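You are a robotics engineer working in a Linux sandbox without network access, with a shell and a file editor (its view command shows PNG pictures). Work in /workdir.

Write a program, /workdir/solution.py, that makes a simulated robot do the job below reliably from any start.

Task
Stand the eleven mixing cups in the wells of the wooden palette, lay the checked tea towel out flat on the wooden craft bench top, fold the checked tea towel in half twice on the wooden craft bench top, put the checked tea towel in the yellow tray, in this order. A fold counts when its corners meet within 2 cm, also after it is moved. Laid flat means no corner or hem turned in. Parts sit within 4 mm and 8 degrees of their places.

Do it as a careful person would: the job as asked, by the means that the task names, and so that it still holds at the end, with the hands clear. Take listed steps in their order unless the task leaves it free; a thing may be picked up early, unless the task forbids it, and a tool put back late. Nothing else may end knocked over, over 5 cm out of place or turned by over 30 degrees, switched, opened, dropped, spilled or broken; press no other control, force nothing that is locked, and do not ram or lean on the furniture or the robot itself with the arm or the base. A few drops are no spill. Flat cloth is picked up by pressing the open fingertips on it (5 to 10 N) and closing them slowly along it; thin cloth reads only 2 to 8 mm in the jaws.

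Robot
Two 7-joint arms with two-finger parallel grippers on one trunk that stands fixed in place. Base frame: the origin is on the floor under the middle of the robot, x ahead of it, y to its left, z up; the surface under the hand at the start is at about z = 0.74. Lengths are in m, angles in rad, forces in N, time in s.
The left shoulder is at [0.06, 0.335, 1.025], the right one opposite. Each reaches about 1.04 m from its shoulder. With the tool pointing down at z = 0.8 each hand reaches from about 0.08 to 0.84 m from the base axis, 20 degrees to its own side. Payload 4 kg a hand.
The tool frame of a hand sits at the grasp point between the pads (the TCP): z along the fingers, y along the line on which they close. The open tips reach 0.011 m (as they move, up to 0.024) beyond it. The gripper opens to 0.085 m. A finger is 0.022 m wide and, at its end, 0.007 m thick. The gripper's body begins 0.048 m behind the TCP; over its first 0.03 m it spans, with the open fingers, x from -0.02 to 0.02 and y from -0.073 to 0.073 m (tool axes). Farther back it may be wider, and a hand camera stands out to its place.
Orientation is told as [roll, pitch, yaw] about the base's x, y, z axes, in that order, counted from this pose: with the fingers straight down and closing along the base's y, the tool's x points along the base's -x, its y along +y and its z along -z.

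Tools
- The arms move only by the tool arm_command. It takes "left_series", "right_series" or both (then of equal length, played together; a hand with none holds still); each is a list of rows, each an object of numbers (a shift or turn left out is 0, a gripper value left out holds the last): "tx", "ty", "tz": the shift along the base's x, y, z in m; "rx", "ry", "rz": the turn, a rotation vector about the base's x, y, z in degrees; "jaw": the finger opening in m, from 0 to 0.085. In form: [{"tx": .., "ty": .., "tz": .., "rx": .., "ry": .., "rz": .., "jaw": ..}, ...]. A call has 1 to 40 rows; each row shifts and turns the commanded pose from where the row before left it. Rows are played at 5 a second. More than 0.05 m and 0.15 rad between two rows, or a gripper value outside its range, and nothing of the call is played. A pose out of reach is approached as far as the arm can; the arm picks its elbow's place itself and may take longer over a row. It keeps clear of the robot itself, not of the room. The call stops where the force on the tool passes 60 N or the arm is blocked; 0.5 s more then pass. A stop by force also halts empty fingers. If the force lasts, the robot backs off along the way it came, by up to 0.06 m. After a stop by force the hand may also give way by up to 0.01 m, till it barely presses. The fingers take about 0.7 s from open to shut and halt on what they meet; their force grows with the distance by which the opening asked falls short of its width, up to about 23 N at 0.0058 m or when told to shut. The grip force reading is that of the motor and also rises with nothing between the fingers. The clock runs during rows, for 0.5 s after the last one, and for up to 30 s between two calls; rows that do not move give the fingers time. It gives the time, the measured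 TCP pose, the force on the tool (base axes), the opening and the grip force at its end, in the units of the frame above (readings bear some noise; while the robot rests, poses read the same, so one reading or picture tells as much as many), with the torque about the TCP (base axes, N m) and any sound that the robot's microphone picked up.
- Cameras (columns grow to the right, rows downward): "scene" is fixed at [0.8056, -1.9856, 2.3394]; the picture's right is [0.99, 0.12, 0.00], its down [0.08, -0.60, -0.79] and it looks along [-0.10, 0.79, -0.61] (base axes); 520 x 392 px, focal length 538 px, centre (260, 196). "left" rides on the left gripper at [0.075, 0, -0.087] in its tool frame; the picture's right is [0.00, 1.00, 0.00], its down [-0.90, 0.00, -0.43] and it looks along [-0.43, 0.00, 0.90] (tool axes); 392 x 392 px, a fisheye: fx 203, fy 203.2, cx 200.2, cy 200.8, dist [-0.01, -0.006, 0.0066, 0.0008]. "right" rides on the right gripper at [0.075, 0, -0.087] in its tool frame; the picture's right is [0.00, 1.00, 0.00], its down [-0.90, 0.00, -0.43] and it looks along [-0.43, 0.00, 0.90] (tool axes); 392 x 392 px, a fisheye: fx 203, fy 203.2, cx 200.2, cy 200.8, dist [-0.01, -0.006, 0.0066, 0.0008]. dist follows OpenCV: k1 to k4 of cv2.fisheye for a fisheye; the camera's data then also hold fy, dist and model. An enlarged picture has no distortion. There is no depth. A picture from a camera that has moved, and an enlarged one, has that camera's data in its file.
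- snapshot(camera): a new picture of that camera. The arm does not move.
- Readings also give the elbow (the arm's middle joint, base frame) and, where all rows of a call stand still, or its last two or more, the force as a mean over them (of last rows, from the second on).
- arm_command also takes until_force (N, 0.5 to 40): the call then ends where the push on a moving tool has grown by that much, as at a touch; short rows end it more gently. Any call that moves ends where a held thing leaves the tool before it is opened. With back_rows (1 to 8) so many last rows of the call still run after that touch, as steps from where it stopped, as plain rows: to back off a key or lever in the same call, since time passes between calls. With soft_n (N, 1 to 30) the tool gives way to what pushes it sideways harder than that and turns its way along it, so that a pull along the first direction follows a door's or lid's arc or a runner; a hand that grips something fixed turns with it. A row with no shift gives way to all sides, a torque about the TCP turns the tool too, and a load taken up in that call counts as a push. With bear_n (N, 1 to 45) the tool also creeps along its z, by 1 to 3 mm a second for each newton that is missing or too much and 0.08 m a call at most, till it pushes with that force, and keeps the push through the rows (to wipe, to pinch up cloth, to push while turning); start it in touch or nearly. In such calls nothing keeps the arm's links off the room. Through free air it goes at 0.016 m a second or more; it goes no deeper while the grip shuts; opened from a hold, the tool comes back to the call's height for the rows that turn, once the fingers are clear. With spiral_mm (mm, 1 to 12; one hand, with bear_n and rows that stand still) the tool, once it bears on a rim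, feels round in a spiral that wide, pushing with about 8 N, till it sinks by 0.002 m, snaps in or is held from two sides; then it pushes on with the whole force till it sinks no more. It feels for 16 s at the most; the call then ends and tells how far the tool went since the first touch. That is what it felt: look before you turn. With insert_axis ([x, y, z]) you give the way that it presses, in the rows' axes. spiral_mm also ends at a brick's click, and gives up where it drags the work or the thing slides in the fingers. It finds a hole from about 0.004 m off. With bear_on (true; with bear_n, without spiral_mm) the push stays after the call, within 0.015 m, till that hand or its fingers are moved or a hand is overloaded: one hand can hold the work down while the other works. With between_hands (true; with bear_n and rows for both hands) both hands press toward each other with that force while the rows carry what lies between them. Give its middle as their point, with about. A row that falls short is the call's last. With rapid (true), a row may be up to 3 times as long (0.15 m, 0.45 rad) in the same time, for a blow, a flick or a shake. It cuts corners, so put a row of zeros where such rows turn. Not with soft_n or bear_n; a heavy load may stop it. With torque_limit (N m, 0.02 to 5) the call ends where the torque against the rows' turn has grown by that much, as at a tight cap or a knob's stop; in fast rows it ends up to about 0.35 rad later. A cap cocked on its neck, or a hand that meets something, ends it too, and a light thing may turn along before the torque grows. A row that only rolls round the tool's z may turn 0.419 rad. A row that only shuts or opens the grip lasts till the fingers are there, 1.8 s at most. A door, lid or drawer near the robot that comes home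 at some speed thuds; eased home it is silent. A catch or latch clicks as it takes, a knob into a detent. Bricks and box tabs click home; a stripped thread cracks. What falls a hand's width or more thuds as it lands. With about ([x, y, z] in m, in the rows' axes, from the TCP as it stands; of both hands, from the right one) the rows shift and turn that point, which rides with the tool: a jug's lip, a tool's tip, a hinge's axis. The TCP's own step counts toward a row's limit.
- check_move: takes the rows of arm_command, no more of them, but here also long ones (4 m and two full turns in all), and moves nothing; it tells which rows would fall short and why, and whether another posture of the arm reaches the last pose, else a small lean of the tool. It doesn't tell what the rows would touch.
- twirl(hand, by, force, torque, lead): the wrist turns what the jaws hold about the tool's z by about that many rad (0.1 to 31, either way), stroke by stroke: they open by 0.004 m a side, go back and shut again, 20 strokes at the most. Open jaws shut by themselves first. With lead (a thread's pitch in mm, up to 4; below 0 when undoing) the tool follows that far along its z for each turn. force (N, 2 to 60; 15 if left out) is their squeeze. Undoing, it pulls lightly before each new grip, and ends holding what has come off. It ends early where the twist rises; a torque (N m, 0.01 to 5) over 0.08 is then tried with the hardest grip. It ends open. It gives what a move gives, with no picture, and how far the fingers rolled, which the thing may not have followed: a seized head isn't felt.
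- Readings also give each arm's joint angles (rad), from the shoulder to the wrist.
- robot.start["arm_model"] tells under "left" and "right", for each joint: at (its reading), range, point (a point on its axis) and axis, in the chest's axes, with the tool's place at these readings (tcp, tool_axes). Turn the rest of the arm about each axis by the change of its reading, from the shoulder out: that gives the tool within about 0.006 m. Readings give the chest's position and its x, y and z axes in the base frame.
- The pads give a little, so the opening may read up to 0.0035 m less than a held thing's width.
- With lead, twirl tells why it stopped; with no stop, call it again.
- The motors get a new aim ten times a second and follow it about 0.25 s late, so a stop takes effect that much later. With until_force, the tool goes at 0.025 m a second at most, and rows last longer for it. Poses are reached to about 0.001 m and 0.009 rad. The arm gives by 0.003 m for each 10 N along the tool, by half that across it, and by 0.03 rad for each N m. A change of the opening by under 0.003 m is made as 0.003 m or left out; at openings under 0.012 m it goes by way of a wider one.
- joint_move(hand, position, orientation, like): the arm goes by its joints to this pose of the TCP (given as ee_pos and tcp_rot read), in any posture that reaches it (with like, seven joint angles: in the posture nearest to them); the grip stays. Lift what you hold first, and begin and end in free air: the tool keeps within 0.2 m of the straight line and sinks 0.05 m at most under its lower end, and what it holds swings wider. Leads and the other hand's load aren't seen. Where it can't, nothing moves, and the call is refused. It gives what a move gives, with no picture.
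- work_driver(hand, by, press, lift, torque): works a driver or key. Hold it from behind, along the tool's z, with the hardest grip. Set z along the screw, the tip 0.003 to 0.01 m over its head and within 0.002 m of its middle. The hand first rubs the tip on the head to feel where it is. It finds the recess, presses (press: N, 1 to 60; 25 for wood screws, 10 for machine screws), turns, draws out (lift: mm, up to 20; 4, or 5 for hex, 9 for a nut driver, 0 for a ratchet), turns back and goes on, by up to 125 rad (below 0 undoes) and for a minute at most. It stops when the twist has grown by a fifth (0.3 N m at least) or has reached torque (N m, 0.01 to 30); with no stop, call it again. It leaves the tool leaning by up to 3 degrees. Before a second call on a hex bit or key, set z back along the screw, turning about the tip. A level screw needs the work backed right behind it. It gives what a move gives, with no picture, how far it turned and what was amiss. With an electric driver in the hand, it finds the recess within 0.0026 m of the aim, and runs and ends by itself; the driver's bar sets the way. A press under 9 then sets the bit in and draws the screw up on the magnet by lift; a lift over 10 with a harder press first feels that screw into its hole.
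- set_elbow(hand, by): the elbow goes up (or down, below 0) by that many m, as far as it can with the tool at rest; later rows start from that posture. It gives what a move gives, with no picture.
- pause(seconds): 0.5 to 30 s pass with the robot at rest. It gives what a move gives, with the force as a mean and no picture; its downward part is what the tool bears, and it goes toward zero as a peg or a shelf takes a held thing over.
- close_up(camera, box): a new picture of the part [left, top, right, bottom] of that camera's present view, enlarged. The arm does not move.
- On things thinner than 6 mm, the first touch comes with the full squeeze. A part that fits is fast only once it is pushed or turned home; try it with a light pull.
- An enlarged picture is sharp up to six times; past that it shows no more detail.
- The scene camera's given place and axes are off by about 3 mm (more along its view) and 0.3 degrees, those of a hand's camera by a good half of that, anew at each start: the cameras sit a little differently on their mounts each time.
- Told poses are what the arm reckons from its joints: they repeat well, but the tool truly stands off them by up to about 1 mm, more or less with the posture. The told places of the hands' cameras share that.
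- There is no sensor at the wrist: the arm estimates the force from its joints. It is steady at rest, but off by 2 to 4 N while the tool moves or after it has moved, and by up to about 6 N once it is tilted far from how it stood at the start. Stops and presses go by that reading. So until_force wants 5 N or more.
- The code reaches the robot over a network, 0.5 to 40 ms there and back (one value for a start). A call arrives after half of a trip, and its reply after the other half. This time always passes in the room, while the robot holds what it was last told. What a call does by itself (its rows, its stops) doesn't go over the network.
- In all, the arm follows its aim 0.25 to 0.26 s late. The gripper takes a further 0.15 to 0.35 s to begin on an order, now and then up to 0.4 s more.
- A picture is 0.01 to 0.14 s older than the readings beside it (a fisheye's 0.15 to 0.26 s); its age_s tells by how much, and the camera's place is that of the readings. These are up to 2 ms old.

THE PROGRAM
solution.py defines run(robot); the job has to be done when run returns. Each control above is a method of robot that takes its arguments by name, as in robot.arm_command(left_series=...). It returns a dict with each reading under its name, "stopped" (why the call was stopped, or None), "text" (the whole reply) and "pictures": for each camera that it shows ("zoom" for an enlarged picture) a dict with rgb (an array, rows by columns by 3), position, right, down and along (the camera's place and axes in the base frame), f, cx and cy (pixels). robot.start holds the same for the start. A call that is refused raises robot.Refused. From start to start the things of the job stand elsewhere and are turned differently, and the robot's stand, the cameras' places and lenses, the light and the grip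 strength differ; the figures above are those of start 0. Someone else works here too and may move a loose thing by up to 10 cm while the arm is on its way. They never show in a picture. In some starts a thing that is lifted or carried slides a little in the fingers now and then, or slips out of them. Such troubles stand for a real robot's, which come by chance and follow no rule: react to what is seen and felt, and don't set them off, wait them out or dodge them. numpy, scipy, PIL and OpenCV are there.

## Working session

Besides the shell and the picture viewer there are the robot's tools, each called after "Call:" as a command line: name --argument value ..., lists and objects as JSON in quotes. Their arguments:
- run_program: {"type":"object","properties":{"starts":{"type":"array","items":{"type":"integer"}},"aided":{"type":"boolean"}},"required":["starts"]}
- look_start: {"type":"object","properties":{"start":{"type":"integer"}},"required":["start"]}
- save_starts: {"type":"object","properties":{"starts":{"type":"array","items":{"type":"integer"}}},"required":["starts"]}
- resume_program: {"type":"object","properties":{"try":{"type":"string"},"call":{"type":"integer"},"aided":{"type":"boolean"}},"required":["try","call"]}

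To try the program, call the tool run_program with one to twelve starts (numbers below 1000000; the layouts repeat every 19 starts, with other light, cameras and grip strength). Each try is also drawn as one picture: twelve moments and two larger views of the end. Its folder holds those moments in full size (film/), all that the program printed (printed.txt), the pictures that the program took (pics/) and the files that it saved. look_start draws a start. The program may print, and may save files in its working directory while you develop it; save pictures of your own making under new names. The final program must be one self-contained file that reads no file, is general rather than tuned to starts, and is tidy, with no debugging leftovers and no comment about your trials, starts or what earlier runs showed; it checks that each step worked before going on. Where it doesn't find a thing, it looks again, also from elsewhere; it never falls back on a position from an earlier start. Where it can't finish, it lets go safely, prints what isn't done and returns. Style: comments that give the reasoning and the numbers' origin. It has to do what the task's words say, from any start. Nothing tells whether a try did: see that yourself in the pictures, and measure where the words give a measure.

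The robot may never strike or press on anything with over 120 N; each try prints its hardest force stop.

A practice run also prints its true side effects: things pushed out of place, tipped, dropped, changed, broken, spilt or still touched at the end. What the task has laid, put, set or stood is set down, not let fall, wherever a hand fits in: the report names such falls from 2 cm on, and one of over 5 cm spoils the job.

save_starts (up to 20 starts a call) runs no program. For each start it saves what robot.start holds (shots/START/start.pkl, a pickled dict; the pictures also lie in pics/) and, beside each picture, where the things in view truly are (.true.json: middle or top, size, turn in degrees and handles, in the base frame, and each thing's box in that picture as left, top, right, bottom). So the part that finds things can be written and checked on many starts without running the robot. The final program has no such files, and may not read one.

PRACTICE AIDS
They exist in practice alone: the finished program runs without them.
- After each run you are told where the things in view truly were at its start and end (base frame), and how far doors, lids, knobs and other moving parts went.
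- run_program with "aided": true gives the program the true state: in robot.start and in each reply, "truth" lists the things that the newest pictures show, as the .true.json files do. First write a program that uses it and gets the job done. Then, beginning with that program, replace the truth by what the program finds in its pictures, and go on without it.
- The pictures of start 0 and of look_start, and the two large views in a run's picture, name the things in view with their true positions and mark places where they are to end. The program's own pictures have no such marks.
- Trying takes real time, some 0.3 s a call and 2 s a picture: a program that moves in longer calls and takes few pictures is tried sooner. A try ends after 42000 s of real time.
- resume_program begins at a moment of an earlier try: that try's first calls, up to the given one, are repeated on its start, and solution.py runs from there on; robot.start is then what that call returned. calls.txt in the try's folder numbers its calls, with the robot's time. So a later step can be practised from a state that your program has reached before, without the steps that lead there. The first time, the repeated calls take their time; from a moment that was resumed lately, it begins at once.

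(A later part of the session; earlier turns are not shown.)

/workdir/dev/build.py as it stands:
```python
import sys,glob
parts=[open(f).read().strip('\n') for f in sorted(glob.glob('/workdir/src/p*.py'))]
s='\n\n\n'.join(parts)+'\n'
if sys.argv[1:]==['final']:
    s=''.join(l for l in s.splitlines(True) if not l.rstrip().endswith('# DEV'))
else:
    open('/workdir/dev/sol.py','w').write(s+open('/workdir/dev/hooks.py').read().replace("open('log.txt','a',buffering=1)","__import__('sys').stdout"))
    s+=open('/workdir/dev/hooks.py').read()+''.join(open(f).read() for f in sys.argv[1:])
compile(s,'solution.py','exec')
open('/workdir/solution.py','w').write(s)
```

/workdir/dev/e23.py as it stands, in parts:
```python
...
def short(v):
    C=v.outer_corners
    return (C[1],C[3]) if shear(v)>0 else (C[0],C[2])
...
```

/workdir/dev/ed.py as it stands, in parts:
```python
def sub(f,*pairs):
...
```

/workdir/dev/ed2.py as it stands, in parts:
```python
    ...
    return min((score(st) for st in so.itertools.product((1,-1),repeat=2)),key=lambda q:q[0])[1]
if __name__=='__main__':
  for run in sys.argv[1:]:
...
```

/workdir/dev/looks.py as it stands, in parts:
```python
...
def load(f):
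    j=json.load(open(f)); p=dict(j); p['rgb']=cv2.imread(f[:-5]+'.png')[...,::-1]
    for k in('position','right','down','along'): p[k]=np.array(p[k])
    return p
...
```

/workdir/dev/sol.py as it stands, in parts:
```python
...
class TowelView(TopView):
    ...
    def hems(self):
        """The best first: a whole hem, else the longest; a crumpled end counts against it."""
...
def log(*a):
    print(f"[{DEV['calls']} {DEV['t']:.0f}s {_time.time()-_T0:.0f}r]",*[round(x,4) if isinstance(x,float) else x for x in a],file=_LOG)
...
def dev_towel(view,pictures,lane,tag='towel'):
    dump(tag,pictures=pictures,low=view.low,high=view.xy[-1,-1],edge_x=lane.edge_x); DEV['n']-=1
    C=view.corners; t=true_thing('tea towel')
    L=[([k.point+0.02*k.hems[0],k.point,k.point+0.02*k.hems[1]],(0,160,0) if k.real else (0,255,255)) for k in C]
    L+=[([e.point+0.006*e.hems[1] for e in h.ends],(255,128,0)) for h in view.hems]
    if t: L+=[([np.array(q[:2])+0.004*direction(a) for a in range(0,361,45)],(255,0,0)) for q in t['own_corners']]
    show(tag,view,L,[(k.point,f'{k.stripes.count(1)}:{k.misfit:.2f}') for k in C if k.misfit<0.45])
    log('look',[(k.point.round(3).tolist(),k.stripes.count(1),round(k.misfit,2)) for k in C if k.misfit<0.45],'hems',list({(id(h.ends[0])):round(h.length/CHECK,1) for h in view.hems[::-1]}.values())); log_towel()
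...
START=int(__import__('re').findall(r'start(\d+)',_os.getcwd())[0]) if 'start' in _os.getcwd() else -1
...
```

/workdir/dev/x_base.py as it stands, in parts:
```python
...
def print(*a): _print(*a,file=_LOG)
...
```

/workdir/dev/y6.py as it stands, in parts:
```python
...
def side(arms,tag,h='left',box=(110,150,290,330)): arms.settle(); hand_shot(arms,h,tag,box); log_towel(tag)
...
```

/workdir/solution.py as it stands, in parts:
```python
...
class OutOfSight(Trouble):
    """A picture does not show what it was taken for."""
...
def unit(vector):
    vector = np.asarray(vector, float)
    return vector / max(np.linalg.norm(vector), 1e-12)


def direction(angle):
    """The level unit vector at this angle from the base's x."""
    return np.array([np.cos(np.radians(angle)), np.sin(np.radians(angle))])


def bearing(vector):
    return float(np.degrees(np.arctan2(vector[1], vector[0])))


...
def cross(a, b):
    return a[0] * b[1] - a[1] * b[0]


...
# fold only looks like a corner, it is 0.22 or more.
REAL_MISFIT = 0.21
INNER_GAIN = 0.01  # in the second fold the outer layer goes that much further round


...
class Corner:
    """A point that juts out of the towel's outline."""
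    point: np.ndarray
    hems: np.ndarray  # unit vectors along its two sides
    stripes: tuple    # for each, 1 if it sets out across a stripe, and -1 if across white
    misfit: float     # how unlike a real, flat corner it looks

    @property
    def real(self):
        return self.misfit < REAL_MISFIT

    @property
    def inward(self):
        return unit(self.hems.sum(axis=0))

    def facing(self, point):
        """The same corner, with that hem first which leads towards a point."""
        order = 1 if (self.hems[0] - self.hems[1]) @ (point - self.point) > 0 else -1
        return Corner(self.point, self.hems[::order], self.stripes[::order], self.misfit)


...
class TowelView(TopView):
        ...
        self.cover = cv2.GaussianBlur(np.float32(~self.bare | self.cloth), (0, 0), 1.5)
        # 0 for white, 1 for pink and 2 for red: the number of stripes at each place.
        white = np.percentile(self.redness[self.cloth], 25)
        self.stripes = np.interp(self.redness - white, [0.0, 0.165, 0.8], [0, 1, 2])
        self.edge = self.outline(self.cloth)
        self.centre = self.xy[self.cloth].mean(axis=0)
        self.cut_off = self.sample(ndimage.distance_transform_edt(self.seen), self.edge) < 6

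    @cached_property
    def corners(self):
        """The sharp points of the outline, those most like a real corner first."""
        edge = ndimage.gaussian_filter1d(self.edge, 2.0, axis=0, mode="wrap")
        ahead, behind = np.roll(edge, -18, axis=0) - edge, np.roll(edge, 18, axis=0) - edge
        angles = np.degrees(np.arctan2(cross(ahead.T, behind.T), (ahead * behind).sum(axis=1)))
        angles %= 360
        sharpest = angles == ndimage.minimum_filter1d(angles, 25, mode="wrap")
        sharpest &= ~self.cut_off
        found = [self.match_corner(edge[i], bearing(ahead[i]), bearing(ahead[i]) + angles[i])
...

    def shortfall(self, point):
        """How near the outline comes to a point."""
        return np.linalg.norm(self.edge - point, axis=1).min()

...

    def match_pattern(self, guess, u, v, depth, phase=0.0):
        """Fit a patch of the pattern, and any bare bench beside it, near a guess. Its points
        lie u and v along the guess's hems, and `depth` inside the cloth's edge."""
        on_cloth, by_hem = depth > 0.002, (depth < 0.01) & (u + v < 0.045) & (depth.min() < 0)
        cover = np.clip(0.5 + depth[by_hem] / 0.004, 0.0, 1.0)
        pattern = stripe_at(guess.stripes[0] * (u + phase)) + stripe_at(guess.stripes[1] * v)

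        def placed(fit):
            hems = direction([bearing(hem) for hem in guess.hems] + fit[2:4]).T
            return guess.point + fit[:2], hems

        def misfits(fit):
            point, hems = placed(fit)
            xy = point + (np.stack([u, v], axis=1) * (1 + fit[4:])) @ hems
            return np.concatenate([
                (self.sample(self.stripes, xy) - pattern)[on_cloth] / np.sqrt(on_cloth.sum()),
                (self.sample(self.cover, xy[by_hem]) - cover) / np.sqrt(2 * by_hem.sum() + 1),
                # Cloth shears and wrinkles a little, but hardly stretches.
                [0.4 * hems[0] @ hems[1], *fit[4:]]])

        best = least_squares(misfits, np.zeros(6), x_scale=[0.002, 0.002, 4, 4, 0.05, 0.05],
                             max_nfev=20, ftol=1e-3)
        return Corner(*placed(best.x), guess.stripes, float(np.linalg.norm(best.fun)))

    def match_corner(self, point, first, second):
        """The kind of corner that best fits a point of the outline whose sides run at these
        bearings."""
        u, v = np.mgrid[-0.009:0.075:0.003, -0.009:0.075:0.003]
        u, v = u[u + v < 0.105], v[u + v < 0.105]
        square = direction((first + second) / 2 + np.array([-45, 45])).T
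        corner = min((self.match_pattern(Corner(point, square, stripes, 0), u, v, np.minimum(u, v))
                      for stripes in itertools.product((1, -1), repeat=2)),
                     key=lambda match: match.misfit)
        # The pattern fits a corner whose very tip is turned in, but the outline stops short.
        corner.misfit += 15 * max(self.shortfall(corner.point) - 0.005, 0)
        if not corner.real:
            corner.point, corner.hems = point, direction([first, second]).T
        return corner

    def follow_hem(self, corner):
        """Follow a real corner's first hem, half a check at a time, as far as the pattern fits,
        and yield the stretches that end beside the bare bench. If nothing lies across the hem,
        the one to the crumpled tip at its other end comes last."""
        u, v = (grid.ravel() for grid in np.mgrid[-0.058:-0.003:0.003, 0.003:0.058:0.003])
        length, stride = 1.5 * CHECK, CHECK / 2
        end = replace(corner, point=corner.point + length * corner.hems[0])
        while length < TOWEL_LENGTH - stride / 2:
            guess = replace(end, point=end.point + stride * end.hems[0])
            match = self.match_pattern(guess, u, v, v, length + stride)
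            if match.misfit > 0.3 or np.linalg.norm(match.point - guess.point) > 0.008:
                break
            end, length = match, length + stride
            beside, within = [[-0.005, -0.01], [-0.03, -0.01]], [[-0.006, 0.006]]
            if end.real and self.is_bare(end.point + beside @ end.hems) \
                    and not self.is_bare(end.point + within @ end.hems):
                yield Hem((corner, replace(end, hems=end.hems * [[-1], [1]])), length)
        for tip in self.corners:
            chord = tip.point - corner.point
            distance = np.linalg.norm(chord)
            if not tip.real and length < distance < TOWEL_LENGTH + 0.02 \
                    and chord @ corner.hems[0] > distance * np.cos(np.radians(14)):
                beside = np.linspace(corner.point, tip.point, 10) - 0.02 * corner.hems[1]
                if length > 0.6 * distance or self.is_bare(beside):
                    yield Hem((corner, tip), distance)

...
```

```bash
cd /workdir; cat src/p0* src/p1* ; cat dev/looks.py dev/ed.py
```

```text
"""Stand eleven mixing cups in a palette, then spread, fold and put away a tea towel.

Everything is found with the two hand cameras: the scene camera stands somewhere else at
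each start and may see next to nothing. Their pictures are projected onto level planes of
known height, which gives metric top views without any depth.

Lengths are in m, forces in N and angles in degrees, unless a comment says otherwise.
"""
import itertools
from contextlib import suppress
from dataclasses import dataclass, replace
from functools import cached_property

import cv2
import numpy as np
from scipy import ndimage
from scipy.optimize import least_squares, minimize
from scipy.spatial.transform import Rotation

HANDS = ("left", "right")
SIDE = {"left": 1, "right": -1}
OTHER = {"left": "right", "right": "left"}
UP = np.array([0.0, 0.0, 1.0])
BENCH_Z = 0.74  # from the robot's data sheet


class Trouble(Exception):
    """A step did not go as planned; the caller may look again and retry."""


class Slipped(Trouble):
    """What a hand held has left its fingers."""


class OutOfSight(Trouble):
    """A picture does not show what it was taken for."""


class Stuck(Trouble):
    """Further tries would change nothing."""


def report(trouble):
    print(f"Trying again, because {trouble}.")
    log('TROUBLE', trouble)  # DEV


def unit(vector):
    vector = np.asarray(vector, float)
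    return vector / max(np.linalg.norm(vector), 1e-12)


def direction(angle):
    """The level unit vector at this angle from the base's x."""
    return np.array([np.cos(np.radians(angle)), np.sin(np.radians(angle))])


def bearing(vector):
    return float(np.degrees(np.arctan2(vector[1], vector[0])))


def wrap(angle, about=0.0, period=360.0):
    """The equivalent of an angle that lies nearest to `about`."""
    return about + (angle - about + period / 2) % period - period / 2


def cross(a, b):
    return a[0] * b[1] - a[1] * b[0]


def at_height(xy, z):
    xy = np.asarray(xy, float)[..., :2]
    return np.concatenate([xy, np.full(xy.shape[:-1] + (1,), z)], axis=-1)


def climb(score, start, steps):
    """The parameters near `start` at which a score is highest; `steps` are the first strides."""
    simplex = np.vstack([np.zeros(len(steps)), np.eye(len(steps))])
    best = minimize(lambda x: -score(start + x * steps), simplex[0], method="Nelder-Mead",
                    options={"initial_simplex": simplex, "xatol": 0.03, "fatol": 1.0})
    return start + best.x * steps
# ----------------------------------------------------------------------------------------
# Arms
#
# A pose is [x, y, z, heading, lean about x, lean about y] of the TCP. With no lean the
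# fingers point down, the camera sits towards the heading and the jaws close across it.
# The heading is never wrapped, so a path cannot wind the wrist the wrong way round.
# ----------------------------------------------------------------------------------------

SHOULDER = {hand: np.array([0.06, 0.335 * SIDE[hand], 1.025]) for hand in HANDS}
UPPER_ARM, FOREARM, WRIST_TO_TCP = 0.421, 0.314, 0.310  # between the arm model's joints
WRIST_SPANS = 0.265, 0.722  # shoulder to wrist; the elbow's range allows 0.244 to 0.735
FINGER_WIDTH, FINGER_THICKNESS, JAW_MAX = 0.022, 0.007, 0.085
CAMERA_IN_TOOL = np.array([0.075, 0.0, -0.087])
ROW_KEYS = ("tx", "ty", "tz", "rx", "ry", "rz")
ROW_SHIFT, ROW_TURN, CALL_ROWS = 0.04, 8.3, 40  # inside arm_command's limits


def tip_length(opening):
    """How far the fingertips reach beyond the TCP: they swing on an arc, fitted to the
    data sheet's 0.024 m when shut and 0.011 m when open."""
    return 0.024 - 0.055 + np.sqrt(0.055 ** 2 - (opening / 2 - 0.007) ** 2)


SHUT_TIP = (0.0, 0.0, tip_length(0.0))


def tool_axes(pose):
    lean = Rotation.from_rotvec([pose[4], pose[5], 0.0], degrees=True)
    turn = Rotation.from_euler("z", pose[3], degrees=True)
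    return (lean * turn).as_matrix() @ np.diag([1.0, -1.0, -1.0])


def tool_pose(point, heading, lean=0.0, towards=None, offset=(0.0, 0.0, 0.0)):
    """The pose that puts `offset` (tool frame) at `point`, with the fingers swung by `lean`
    from straight down towards a bearing (by default the heading)."""
    x, y = lean * direction(heading if towards is None else towards)
    pose = np.array([0.0, 0.0, 0.0, heading, y, -x])
    pose[:3] = np.asarray(point, float) - tool_axes(pose) @ np.asarray(offset, float)
    return pose


def pose_of(position, axes, near_heading):
    """The pose that has these tool axes."""
    up = -axes[:, 2]
    lean = unit([-up[1], up[0], 0.0]) * np.arccos(np.clip(up[2], -1.0, 1.0))
    heading = bearing(Rotation.from_rotvec(-lean).apply(axes[:, 0]))
    return np.array([*position, wrap(heading, near_heading), *np.degrees(lean[:2])])


def shifted(pose, x=0.0, y=0.0, z=0.0):
    return pose + np.array([x, y, z, 0.0, 0.0, 0.0])


def azimuth(hand, point):
    """The heading at which the last joint is in the middle of its range."""
    return bearing(np.asarray(point)[:2] - SHOULDER[hand][:2])


def wrist_offset(hand, pose):
    return pose[:3] - WRIST_TO_TCP * tool_axes(pose)[:, 2] - SHOULDER[hand]


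def elbow_offset(wrist):
    """Where the elbow is when it points upward; both as seen from the shoulder."""
    span, along = np.linalg.norm(wrist), unit(wrist)
    cosine = min((UPPER_ARM ** 2 + span ** 2 - FOREARM ** 2) / (2 * UPPER_ARM * span), 1.0)
    return UPPER_ARM * (cosine * along + np.sqrt(1 - cosine ** 2) * unit(UP - along[2] * along))


def wrist_angles(hand, pose):
    """With the elbow up: how far the wrist is bent, and how far its last joint is turned."""
    wrist = wrist_offset(hand, pose)
    x, y, z = unit(wrist - elbow_offset(wrist)) @ tool_axes(pose)
    return bearing((z, np.hypot(x, y))), wrap(bearing((x, y)), pose[3] - azimuth(hand, pose))


def in_reach(hand, pose):
    """Whether elbow and wrist stay short of their ends; the wrist's is at 117 degrees."""
    span = np.linalg.norm(wrist_offset(hand, pose))
    return WRIST_SPANS[0] < span < WRIST_SPANS[1] and wrist_angles(hand, pose)[0] < 109


def clearance(poses):
    """The gap between the two arms, whose own guard lets the cameras touch. Each arm is a
    chain of balls of 0.045 m radius; the one for the camera reaches 0.095 m from the axis."""
    balls = []
    for hand, pose in poses.items():
        wrist = wrist_offset(hand, pose)
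        palm, camera = pose[:3] + [[0.0, 0.0, -0.05], [0.05, 0.0, -0.1]] @ tool_axes(pose).T
        joints = [palm, SHOULDER[hand] + wrist, SHOULDER[hand] + elbow_offset(wrist), SHOULDER[hand]]
        balls.append(np.vstack([camera, *(np.linspace(a, b, 12) for a, b in zip(joints, joints[1:]))]))
    return np.linalg.norm(balls[0][:, None] - balls[1], axis=-1).min() - 2 * 0.045


def drawn_in(hand, pose):
    """The nearest pose that the elbow's range allows: the straight way between two poses in
    reach may leave it."""
    wrist = wrist_offset(hand, pose)
    return shifted(pose, *(unit(wrist) * np.clip(np.linalg.norm(wrist), *WRIST_SPANS) - wrist))


def reaching_pose(hand, point, heading, offset):
    """A pose in free air, leaning away from the shoulder no more than the reach demands."""
    for lean in sorted(range(-40, 65, 5), key=abs):
        pose = tool_pose(point, heading, lean, azimuth(hand, point), offset)
        if in_reach(hand, pose):
            return pose
    raise Trouble(f"the {hand} hand cannot reach {np.round(point, 2)}")


class Arms:
    """Absolute moves on top of arm_command's relative rows."""

    def __init__(self, robot):
        self.robot = robot
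        self.readings = robot.start
        self.aim = {}      # the commanded pose, which the robot does not tell
        self.samples = {}  # how many readings that estimate rests on
        self.still = True
        if "t" not in self.readings: self.readings = robot.pause(seconds=0.5)  # DEV
        for hand in HANDS:
            self.resync(hand, 0.0)

    def call(self, control, **arguments):
        try:
            reply = getattr(self.robot, control)(**arguments)
        except self.robot.Refused as refusal:
            raise Trouble(f"{control} was refused: {refusal}") from refusal
        if "t" in reply:
            self.readings, self.still = reply, control == "pause"
        dev_call(control, arguments, reply)  # DEV
        return reply

    @property
    def time(self):
        return self.readings["t"]

    def opening(self, hand):
        return self.readings[f"{hand}_gripper_width"]

    def force(self, hand): return np.array(self.readings[f"{hand}_wrist_force"])  # DEV
    def pose(self, hand, near_heading=None):
        """The measured pose."""
        told = Rotation.from_euler("xyz", self.readings[f"{hand}_tcp_rot"]).as_matrix()
        return pose_of(self.readings[f"{hand}_ee_pos"], told @ np.diag([-1.0, 1.0, -1.0]),
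                       self.aim[hand][3] if near_heading is None else near_heading)

    def resync(self, hand, near_heading=None):
        self.aim[hand] = self.pose(hand, near_heading)
        self.samples[hand] = 0

    def rows(self, paths, shift, turn):
        """Rows through the hands' waypoints, in step, and the pose that each row aims at."""
        aims = {hand: [self.aim[hand]] for hand in paths}
        for waypoints in zip(*(np.atleast_2d(path) for path in paths.values())):
            legs = [goal - aims[hand][-1] for hand, goal in zip(paths, waypoints)]
            need = max(max(np.linalg.norm(leg[:3]) / shift,
                           (abs(leg[3]) + np.linalg.norm(leg[4:])) / turn) for leg in legs)
            for hand, goal in zip(paths, waypoints):
                poses = np.linspace(aims[hand][-1], goal, int(need) + 2)[1:]
                aims[hand].extend(drawn_in(hand, pose) for pose in poses)
        rows = {hand: [] for hand in paths}
        for hand, poses in aims.items():
            for a, b in zip(poses, poses[1:]):
                swing = Rotation.from_matrix(tool_axes(b) @ tool_axes(a).T)
                values = [*(b - a)[:3], *swing.as_rotvec(degrees=True)]
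                rows[hand].append(dict(zip(ROW_KEYS, map(float, values))))
        return rows, aims

    def can_move(self, paths):
        rows, _ = self.rows(paths, 0.3, 45.0)
        reply = self.call("check_move", **{f"{hand}_series": rows[hand] for hand in paths})
        return not any("would fall short" in key for key in reply)

    def move(self, paths, jaw=(), step=ROW_SHIFT, rapid=False, **options):
        """Take each hand through its waypoints. Returns False if until_force ended the
        move, and raises Trouble if anything else kept a hand from arriving."""
        # Rapid rows turn no faster than others, since that would swing the elbow out.
        rows, aims = self.rows(paths, 2.5 * step if rapid else step, ROW_TURN)
        if rapid:
            options["rapid"] = True
            for hand in paths:
                self.raise_elbow(hand)
        for hand in paths:
            widths = jaw.get(hand, ()) if isinstance(jaw, dict) else jaw
            for row, width in zip(rows[hand], np.atleast_1d(widths)):
                row["jaw"] = float(width)
        for first in range(0, len(next(iter(rows.values()))), CALL_ROWS):
            part = {f"{hand}_series": rows[hand][first:first + CALL_ROWS] for hand in paths}
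            reply = self.call("arm_command", **part, **options)
            why = reply["stopped"] or next((f"{key}: {reply[key]}" for key in reply
                                            if "out of reach" in key), None)
            if why:
                for hand in paths:
                    passed = np.array(aims[hand][first:first + CALL_ROWS + 1])[:, 3]
                    self.resync(hand, (passed.min() + passed.max()) / 2)
                if "as much as was asked" in why:
                    return False
                raise (Slipped if "left the tool" in why else Trouble)(why)
        for hand in paths:
            if "bear_n" in options:  # the tool has crept off the path
                self.samples[hand] = 0
            # Readings scatter by 1 mm about the commanded pose, so they are averaged.
            goal = aims[hand][-1]
            self.samples[hand] = min(self.samples[hand] + 1, 6)
            self.aim[hand] = goal + (self.pose(hand, goal[3]) - goal) / self.samples[hand]
        return True

    def elbow_drift(self, hand):
        """The elbow drifts as the arm picks its own posture, and a wall may stand 0.2 m beside it."""
        upright = SHOULDER[hand] + elbow_offset(wrist_offset(hand, self.pose(hand)))
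        return np.linalg.norm(self.readings[f"{hand}_elbow"] - upright)

    def raise_elbow(self, hand, tolerance=0.08):
        if self.elbow_drift(hand) > tolerance:
            log('  elbow', hand, self.elbow_drift(hand))  # DEV
            self.call("set_elbow", hand=hand, by=0.1)

    def shift(self, hands, x=0.0, y=0.0, z=0.0, **options):
        return self.move({hand: shifted(self.aim[hand], x, y, z) for hand in hands}, **options)

    def set_jaws(self, hands, *widths, **options):
        """One standing row for each of the widths."""
        rows = [{"jaw": float(width)} for width in widths]
        reply = self.call("arm_command", **{f"{hand}_series": rows for hand in hands}, **options)
        if options or reply["stopped"]:
            for hand in hands:
                self.resync(hand)

    def settle(self):
        """Pictures are 0.25 s old, and that long before a move ends the hand is still under way."""
        if not self.still:
            self.call("pause", seconds=0.7)

    def is_contorted(self, hand):
        """Whether the wrist has bent through straight, which turns its range round, or the elbow
        is so far down that the shoulder may be at the end of its range."""
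        return np.cos(self.readings[f"{hand}_joint angles"][4]) < -0.5 or self.elbow_drift(hand) > 0.15

    def go_home(self, hand):
        """Into a known posture, elbow up and every rolling joint near the middle of its
        range: the arms may start with the wrist wound almost to either of its ends."""
        self.call("joint_move", hand=hand, position=[0.42, 0.335 * SIDE[hand], 1.08],
                  orientation=[0.0, 0.0, np.pi], like=[0.0, 0.2, 0.0, 1.6, 0.0, 1.3, 0.0])
        self.resync(hand, 0.0)
# rebuild the towel looks of a final-build try from its pictures: python3 dev/looks.py RUN START
import sys,glob,json,os,pickle; sys.path.insert(0,'/workdir/dev')
import sol as so; from sol import *
so.log=lambda *a:None
run,st=sys.argv[1:3]; d=f'/workdir/runs/{run}_start{st}'
calls=[l.split() for l in open(d+'/calls.txt')]; names=[c[3] for c in calls]; T=[float(c[1]) for c in calls]
F=sorted([f for f in glob.glob(d+'/pics/*.json') if not os.path.basename(f).startswith('000')],key=lambda f:int(os.path.basename(f).split('_')[0]))
shots=[i for i,n in enumerate(names) if n in('snapshot','close_up')]
print(len(F),len(shots))
def load(f):
    j=json.load(open(f)); p=dict(j); p['rgb']=cv2.imread(f[:-5]+'.png')[...,::-1]
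    for k in('position','right','down','along'): p[k]=np.array(p[k])
    return p
P=dict(zip(shots,F)); cast={}
for i in shots[:2]:
    p=load(P[i]); p['cast']=np.zeros(2); x,y=p['position'][:2]-[0.075,0]
    v=TopView([p],(x-0.05,y-0.4),(x+0.4,y+0.4),BENCH_Z,0.004); w=v.seen&(v.redness>0)&(v.yellowness>0.1)&(v.yellowness<0.45)
    cast['left' if 'left' in P[i] else 'right']=np.median([v.redness[w],v.yellowness[w]],axis=1)-WOOD_COLOUR
out=[]
for i in shots:
    if names[i:i+5]==['snapshot']+['close_up']*4 and (i+5>=len(names) or names[i+5]!='close_up') and T[i]>200:
        hand='left' if 'left' in P[i] else 'right'; ps=[dict(load(P[i+k]),cast=cast[hand]) for k in range(5)]
        try:
            v=TowelView(ps[:1],(0.2,-0.45),(1.0,0.5),float(sys.argv[3])); low,high=v.edge.min(0)-0.025,v.edge.max(0)+0.025
            v=TowelView(ps,low,high,float(sys.argv[3]))
        except Exception as e: print(i+1,T[i],'no',e); continue
        out.append((i+1,T[i],v))
tiles=[]
for k,(c,t,v) in enumerate(out):
    s=f'{c:4d} {t:5.0f}s share {v.share:.2f}'
    try:
        if v.share>0.9: s+=' misfits '+' '.join(f'{q.misfit:.2f}/{1000*v.shortfall(q.point):.0f}' for q in v.outer_corners)
        else: s+=f' real {sum(q.real for q in v.corners)}'
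    except Exception as e: s+=str(e)
    print(s)
    im=cv2.resize(v.rgb[::-1,::-1,::-1],None,fx=0.36,fy=0.36,interpolation=cv2.INTER_AREA)[:190,:190]; t_=np.zeros((190,190,3),np.uint8); t_[:im.shape[0],:im.shape[1]]=im
    for col,th in(((0,0,0),3),((255,255,255),1)): cv2.putText(t_,f'{c} {v.share:.2f}',(2,184),0,0.45,col,th)
    tiles.append(t_)
while len(tiles)%10: tiles.append(tiles[0]*0)
cv2.imwrite(f'/workdir/view/looks_{st}.jpg',np.vstack([np.hstack(tiles[i:i+10]) for i in range(0,len(tiles),10)]))
for c,t,v in out:
    for k in ('redness','yellowness','brightness'): delattr(v,k)
pickle.dump(out,open(f'/tmp/looks_{st}.pkl','wb'))
def sub(f,*pairs):
    import glob
    f=glob.glob('/workdir/src/'+f+'*')[0] if not f.startswith('dev') else '/workdir/'+f; s=open(f).read()
    for a,b in zip(pairs[::2],pairs[1::2]):
        if isinstance(a,tuple):
            assert s.count(a[0])==1,(f,a[0],s.count(a[0])); i=s.index(a[0]); j=s.index(a[1],i+1) if a[1] else len(s); s=s[:i]+b+s[j:]
        else:
            assert s.count(a)==1,(f,a,s.count(a)); s=s.replace(a,b)
    open(f,'w').write(s)
```

```bash
cd /workdir; cat > dev/sv.py <<'E'
# python3 dev/sv.py out.jpg START:call ...
import sys,pickle; sys.path.insert(0,'/workdir/dev')
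import sol as so; from sol import *
so.log=lambda *a:None
import __main__
cache={}
def get(st):
    if st not in cache: cache[st]=pickle.load(open(f'/tmp/looks_{st}.pkl','rb'))
    return cache[st]
def fresh(v):
    for k in list(v.__dict__):
        if k in('corners','hems','outer_corners','box'): delattr(v,k)
    return v
def tile(v,label,S=420):
    im=v.rgb[...,::-1].copy()
    px=lambda p: np.round((np.asarray(p)[...,:2]-v.low)[...,::-1]/v.cell).astype(np.int32)
    for k in v.corners:
        col=(0,160,0) if k.real else (255,0,255) if getattr(k,'tucked',False) else (0,255,255)
        cv2.polylines(im,[px([k.point+0.025*k.hems[0],k.point,k.point+0.025*k.hems[1]])],False,col,2,cv2.LINE_AA)
    for h in v.hems[:1]: cv2.polylines(im,[px([e.point+0.006*e.hems[1] for e in h.ends])],False,(255,128,0),2)
    im=im[::-1,::-1].copy()
    for k in v.corners:
        p=np.array(im.shape[1::-1])-px(k.point)
        for col,th in(((0,0,0),3),((255,255,255),1)): cv2.putText(im,f'{k.misfit:.2f}',tuple(int(x) for x in np.clip(p,[0,12],[im.shape[1]-40,im.shape[0]-3])),0,0.5,col,th)
    f=min(1,S/max(im.shape[:2])); im=cv2.resize(im,None,fx=f,fy=f,interpolation=cv2.INTER_AREA)
    t=np.zeros((S,S,3),np.uint8); t[:im.shape[0],:im.shape[1]]=im[:S,:S]
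    for col,th in(((0,0,0),3),((255,255,255),1)): cv2.putText(t,label,(2,S-6),0,0.5,col,th)
    return t
if __name__=='__main__':
    tiles=[]
    for a in sys.argv[2:]:
        st,c=a.split(':'); L=get(st); c,t,v=min(L,key=lambda x:abs(x[0]-int(c))); tiles.append(tile(fresh(v),f'{st}:{c} {v.share:.2f}'))
    while len(tiles)%4: tiles.append(tiles[0]*0)
    cv2.imwrite('/workdir/view/'+sys.argv[1],np.vstack([np.hstack(tiles[i:i+4]) for i in range(0,len(tiles),4)]))
E
python3 dev/build.py >/dev/null; cp dev/final_085.py solution.py
cat > /tmp/l.py <<'E'
import sys; sys.path.insert(0,'/workdir/dev')
from sv import *
for st in '761 764 767 769'.split():
    print(st,' '.join(f'{c}:{v.share:.2f}' for c,t,v in get(st)))
E
time python3 /tmp/l.py
```

```text
761 272:0.31 288:0.32 303:0.35 321:0.58 337:0.90 350:1.00 378:0.51 404:0.27 418:0.26 434:0.26 449:0.19 467:0.28 483:0.28 498:0.26 516:0.33 531:0.33 546:0.11 557:0.21 572:0.30 590:0.31 605:0.20 623:0.31 638:0.19 659:0.26 675:0.31 693:0.35 708:0.35 726:0.45 741:0.30 759:0.40 774:0.33 798:0.50 813:0.38 831:0.44 846:0.38 864:0.46 879:0.38 897:0.49 912:0.33 930:0.53 945:0.29 963:0.45 978:0.37 996:0.47 1011:0.29 1029:0.45 1044:0.28 1062:0.46 1077:0.36 1095:0.51 1110:0.41 1134:0.50 1149:0.33 1171:0.30 1186:0.31 1201:0.32 1219:0.44 1234:0.34 1252:0.40 1267:0.46 1285:0.53 1301:0.78 1314:0.98 1327:0.98 1342:0.99 1358:0.87 1371:0.99 1385:0.99 1398:0.99 1417:0.76 1431:0.80 1447:0.85 1460:0.99 1481:0.99 1494:0.99 1513:0.86 1526:0.98 1539:0.97 1558:0.81 1572:0.98 1585:0.97 1604:0.77 1617:0.99 1630:0.98 1649:0.80 1663:0.99 1676:0.98 1695:0.79 1709:0.99 1722:0.98 1741:0.80 1755:0.99 1768:0.98 1781:1.00 1809:0.52 1835:0.27 1861:0.27 1885:0.26 1911:0.26
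764 254:0.33 270:0.34 285:0.27 303:0.58 319:0.78 332:0.97 349:0.92 362:1.03 391:0.54 402:0.54 418:0.48 433:0.30 451:0.48 466:0.46 484:0.55 499:0.39 523:0.53 538:0.38 556:0.53 574:0.76 587:1.00 605:0.85 619:1.01 632:1.02 648:0.90 661:1.02 674:1.02 690:0.88 704:1.02 717:1.02 733:0.88 746:1.02 759:1.03 775:0.89 789:1.02 802:1.03 818:0.89 831:1.03 844:1.03 860:0.88 873:1.02 886:1.03 899:1.03 915:0.89 928:1.03 956:0.53 982:0.28 996:0.27 1011:0.36 1035:0.48 1050:0.30 1074:0.52 1089:0.43 1107:0.31 1122:0.45 1146:0.83 1162:0.99 1187:0.77 1200:0.84 1218:0.72 1233:0.32 1257:0.56 1272:0.34 1296:0.51 1314:0.47 1329:0.35 1347:0.51 1362:0.28 1380:0.51 1395:0.40 1419:0.56 1434:0.39 1458:0.53 1473:0.47 1491:0.86 1505:0.89 1521:0.91 1534:1.01 1547:1.01 1566:0.83 1580:1.02 1594:1.02 1607:1.01 1626:0.89 1640:1.03 1653:1.02 1672:0.93 1686:1.03 1699:1.02 1718:0.93 1732:1.03 1745:1.02 1764:0.92 1778:1.03 1791:1.02 1810:0.93 1824:1.03 1837:1.01 1858:0.91 1872:1.03 1885:1.02 1904:0.92 1917:1.03 1930:1.03 1949:0.93 1963:1.03 1976:1.03 1995:0.92 2009:1.03 2022:1.02 2041:0.93 2055:1.03 2068:1.03
767 305:0.32 320:0.13 331:0.23 346:0.45 370:0.47 385:0.32 407:0.42 422:0.41 444:0.42 459:0.39 477:0.56 492:0.34 516:0.53 532:0.74 548:0.86 562:0.99 575:0.98 594:0.86 608:1.00 636:0.52 661:0.27 675:0.26 690:0.17 701:0.32 716:0.42 734:0.54 749:0.36 767:0.52 782:0.28 800:0.47 818:0.77 833:0.47 851:0.52 869:0.80 882:0.93 898:0.87 912:1.00 925:1.00 944:0.86 958:1.00 971:1.00 992:0.87 1006:1.00 1019:1.01 1038:0.89 1052:1.01 1065:1.01 1086:0.89 1100:1.01 1113:1.01 1132:0.89 1146:1.01 1159:1.01 1180:0.90 1194:1.01 1207:1.01 1226:0.90 1240:1.02 1253:1.01 1274:0.88 1288:1.01 1317:0.53 1342:0.27 1356:0.27 1372:0.09 1383:0.22 1398:0.32 1416:0.53 1432:0.85 1445:1.00 1466:1.00 1494:0.52 1520:0.27 1534:0.26 1550:0.14 1561:0.19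 1576:0.18 1587:0.25 1602:0.42 1626:0.54 1642:0.56 1657:0.39 1681:0.53 1696:0.34 1714:0.54 1729:0.35 1753:0.49 1768:0.39 1792:0.52 1807:0.39 1831:0.53 1846:0.36 1868:0.35 1883:0.34 1901:0.53
769 258:0.35 273:0.27 291:0.57 307:0.91 320:1.00 348:0.54 359:0.54 375:0.92 388:1.01 416:0.52 441:0.27 467:0.26 491:0.28 520:0.28 535:0.36 554:0.37 572:0.47 587:0.29 611:0.47 633:0.48 648:0.36 666:0.50 684:0.82 697:0.89 713:0.89 727:0.99 748:0.99 776:0.52 801:0.27 815:0.26 830:0.17 841:0.31 857:0.30 875:0.37 890:0.28 908:0.56 924:0.88 937:1.01 951:1.01 979:0.52 1004:0.27 1030:0.27 1054:0.27 1083:0.27 1098:0.42 1116:0.50 1131:0.47 1149:0.60 1167:0.79 1182:0.84 1195:0.96 1211:0.86 1224:0.99 1237:1.00 1256:0.81 1270:1.00 1284:1.00 1312:0.51 1337:0.26 1363:0.26 1387:0.27 1413:0.27
real	0m3.690s
user	0m0.764s
sys	0m2.644s
```

```bash
cd /workdir; time python3 dev/sv.py w1.jpg 761:798 761:864 761:930 761:1029 764:1035 764:1074 764:1296 764:1419 767:734 767:1681 767:1792 769:611
```

```text
real	0m4.634s
user	0m3.092s
sys	0m1.593s
```

View /workdir/view/w1.jpg

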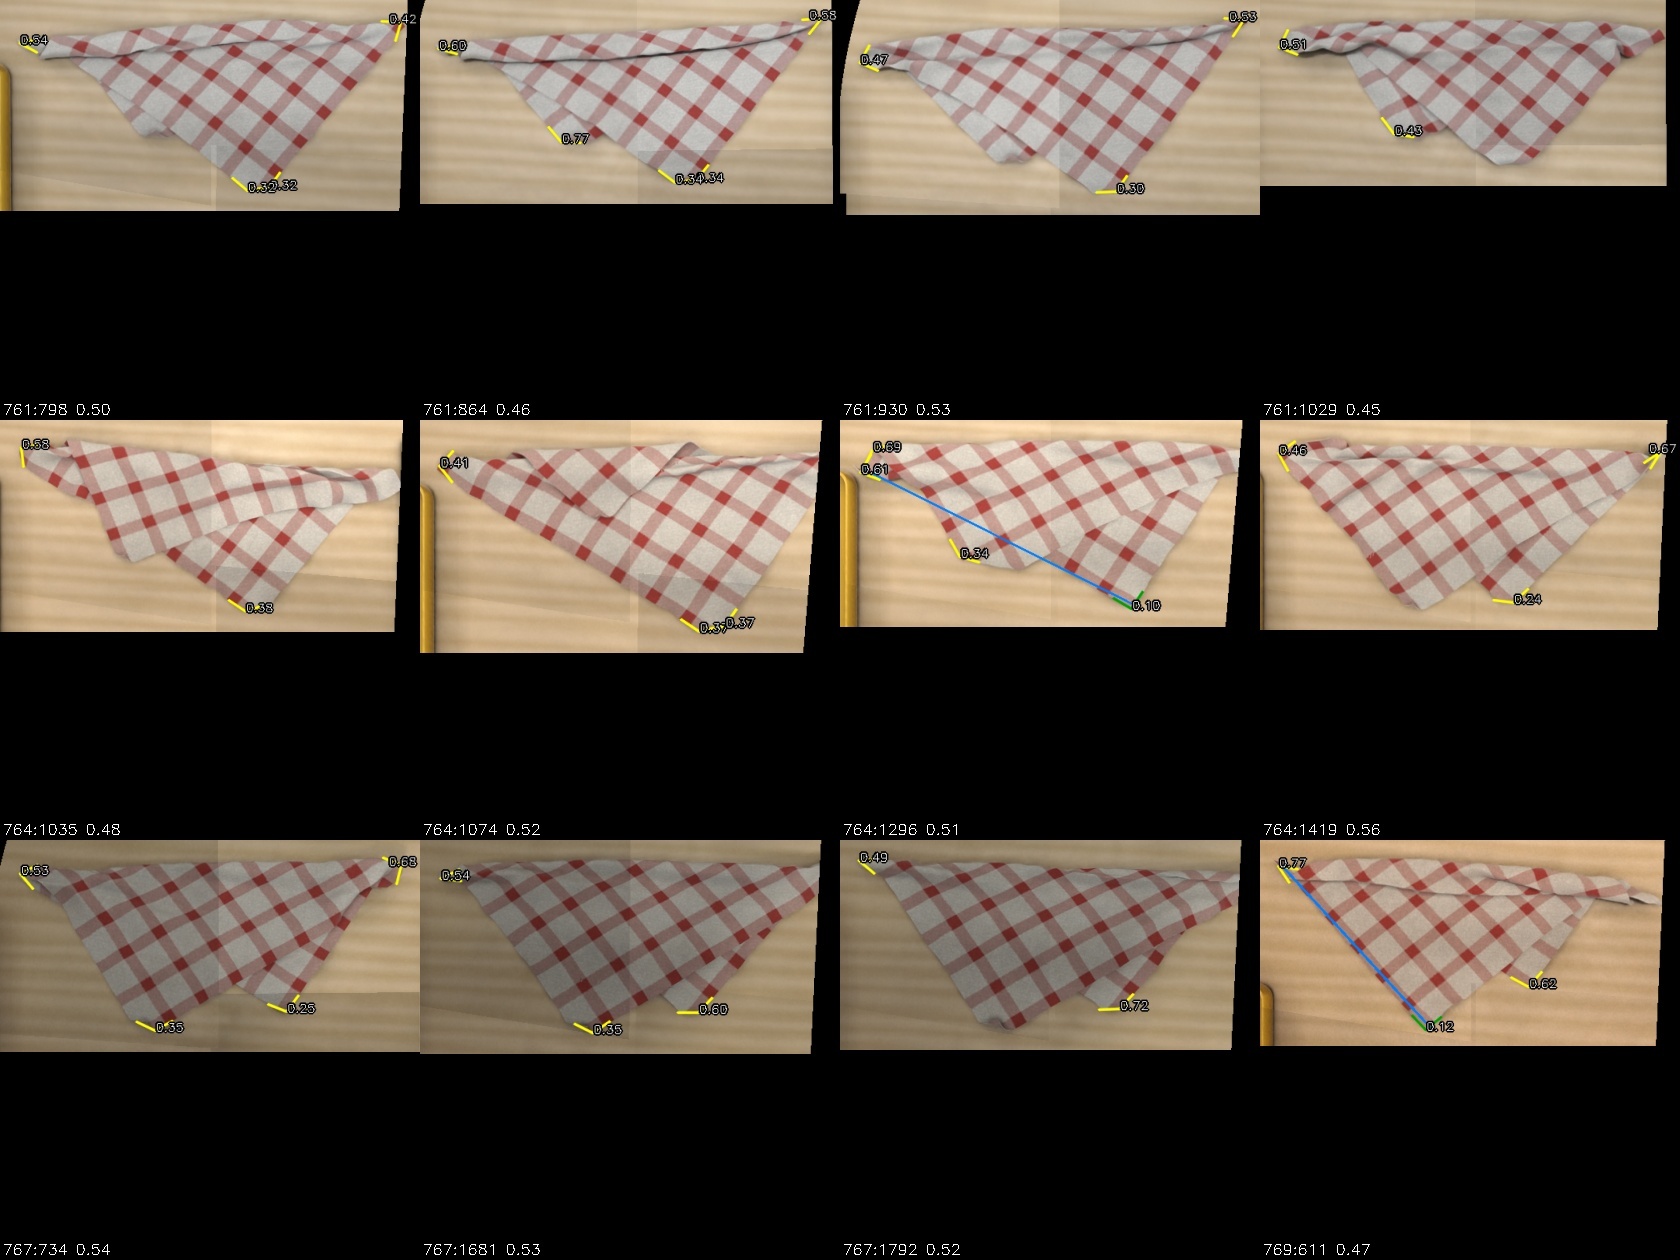

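```bash
cd /workdir; python3 - <<'E'
import sys; sys.path.insert(0,'dev')
from ed import sub
sub('p6',
'''    misfit: float     # how unlike a real, flat corner it looks

    @property
    def real(self):
        return self.misfit < REAL_MISFIT
''','''    misfit: float     # how unlike a real, flat corner it looks
    blunt: bool = False  # whether it is such a corner but for its tip, which is turned in

    @property
    def real(self):
        return self.misfit < REAL_MISFIT or self.blunt
''',
'''        return Corner(self.point, self.hems[::order], self.stripes[::order], self.misfit)
''','''        return replace(self, hems=self.hems[::order], stripes=self.stripes[::order])
''',
('''    @cached_property
    def corners(self):''','''    def shortfall('''),
'''    def turns(self, arm, widest):
        """The outline's sharpest points, each with the bearings of the chords that lead `arm`
        points on and back. The angle between these is under `widest`, or else the least."""
        edge = ndimage.gaussian_filter1d(self.edge, 2.0, axis=0, mode="wrap")
        ahead, behind = np.roll(edge, -arm, axis=0) - edge, np.roll(edge, arm, axis=0) - edge
        angles = np.degrees(np.arctan2(cross(ahead.T, behind.T), (ahead * behind).sum(axis=1)))
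        angles %= 360
        sharpest = (angles == ndimage.minimum_filter1d(angles, arm + 7, mode="wrap")) & ~self.cut_off
        return [(i, edge[i], bearing(ahead[i]), bearing(ahead[i]) + angles[i])
                for i in np.flatnonzero(sharpest & (angles < max(widest, angles.min() + 15)))]

    @cached_property
    def corners(self):
        """The sharp and the blunt points of the outline, those most like a real corner first."""
        found = [self.match_corner(*turn) for _, *turn in self.turns(18, 135)]
        for index, point, *_ in self.turns(45, 125):
            near = [corner for corner in found if np.linalg.norm(corner.point - point) < 0.035]
            blunt = None if any(corner.real for corner in near) else self.match_blunt(index)
            if blunt:
                found = [corner for corner in found if not any(corner is other for other in near)] + [blunt]
        if not found:
            raise OutOfSight("no tip of the towel shows")
        return sorted(found, key=lambda corner: corner.misfit)

''',
('''    def match_corner(self''','''    def follow_hem('''),
'''    def match_kinds(self, point, hems, cut=-1.0):
        """The kind of corner that fits best there, leaving out a tip whose sides are `cut` long."""
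        u, v = np.mgrid[-0.009:0.075:0.003, -0.009:0.075:0.003]
        patch = (u + v < 0.105 + max(cut, 0) / 2) & (np.maximum(u, 0) + np.maximum(v, 0) > cut)
        u, v = u[patch], v[patch]
        return min((self.match_pattern(Corner(point, hems, stripes, 0), u, v, np.minimum(u, v), rim=0.045 + max(cut, 0))
                    for stripes in itertools.product((1, -1), repeat=2)), key=lambda match: match.misfit)

    def match_corner(self, point, first, second):
        """What a point of the outline is, whose sides run at these bearings."""
        corner = self.match_kinds(point, direction((first + second) / 2 + np.array([-45, 45])).T)
        # The pattern fits a corner whose very tip is turned in, but the outline stops short.
        corner.misfit += 15 * max(self.shortfall(corner.point) - 0.005, 0)
        if not corner.real:
            corner.point, corner.hems = point, direction([first, second]).T
        return corner

    def match_blunt(self, index):
        """The corner with its tip turned in at a point of the outline, or None. Its hems are the
        straight stretches of the outline 3 to 6 cm from that point."""
        sides = [self.edge[(index + sense * np.arange(28, 58)) % len(self.edge)] for sense in (1, -1)]
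        middles = [side.mean(axis=0) for side in sides]
        hems = np.array([unit(side[-8:].mean(axis=0) - side[:8].mean(axis=0)) for side in sides])
        if abs(hems[0] @ hems[1]) > 0.45:
            return None
        point = middles[0] + hems[0] * cross(middles[1] - middles[0], hems[1]) / cross(*hems)
        corner = self.match_kinds(point, hems, BLUNT_CUT)
        log('  blunt', point, round(corner.misfit, 2), round(self.shortfall(corner.point), 4))  # DEV
        if corner.misfit > BLUNT_MISFIT or self.shortfall(corner.point) > 0.7 * BLUNT_CUT:
            return None
        whole = self.match_corner(corner.point, *(bearing(corner.inward) + np.array([-45, 45])))
        return whole if whole.real else replace(corner, misfit=whole.misfit, blunt=True)

''',
'''    def match_pattern(self, guess, u, v, depth, phase=0.0):''','''    def match_pattern(self, guess, u, v, depth, phase=0.0, rim=0.045):''',
'''(depth < 0.01) & (u + v < 0.045)''','''(depth < 0.01) & (u + v < rim)''',
'''REAL_MISFIT = 0.21
''','''REAL_MISFIT = 0.21
BLUNT_CUT, BLUNT_MISFIT = 0.04, 0.18  # a tip that is turned in, and the misfit of what is left
''')
E
cat > /tmp/b.sh <<'E'
cd /workdir; python3 dev/build.py >/dev/null; cp dev/final_085.py solution.py
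E
sh /tmp/b.sh; time python3 dev/sv.py w1.jpg 761:798 761:864 761:930 761:1029 764:1035 764:1074 764:1296 764:1419 767:734 767:1681 767:1792 769:611
```

```text
real	0m4.523s
user	0m3.358s
sys	0m1.214s
```

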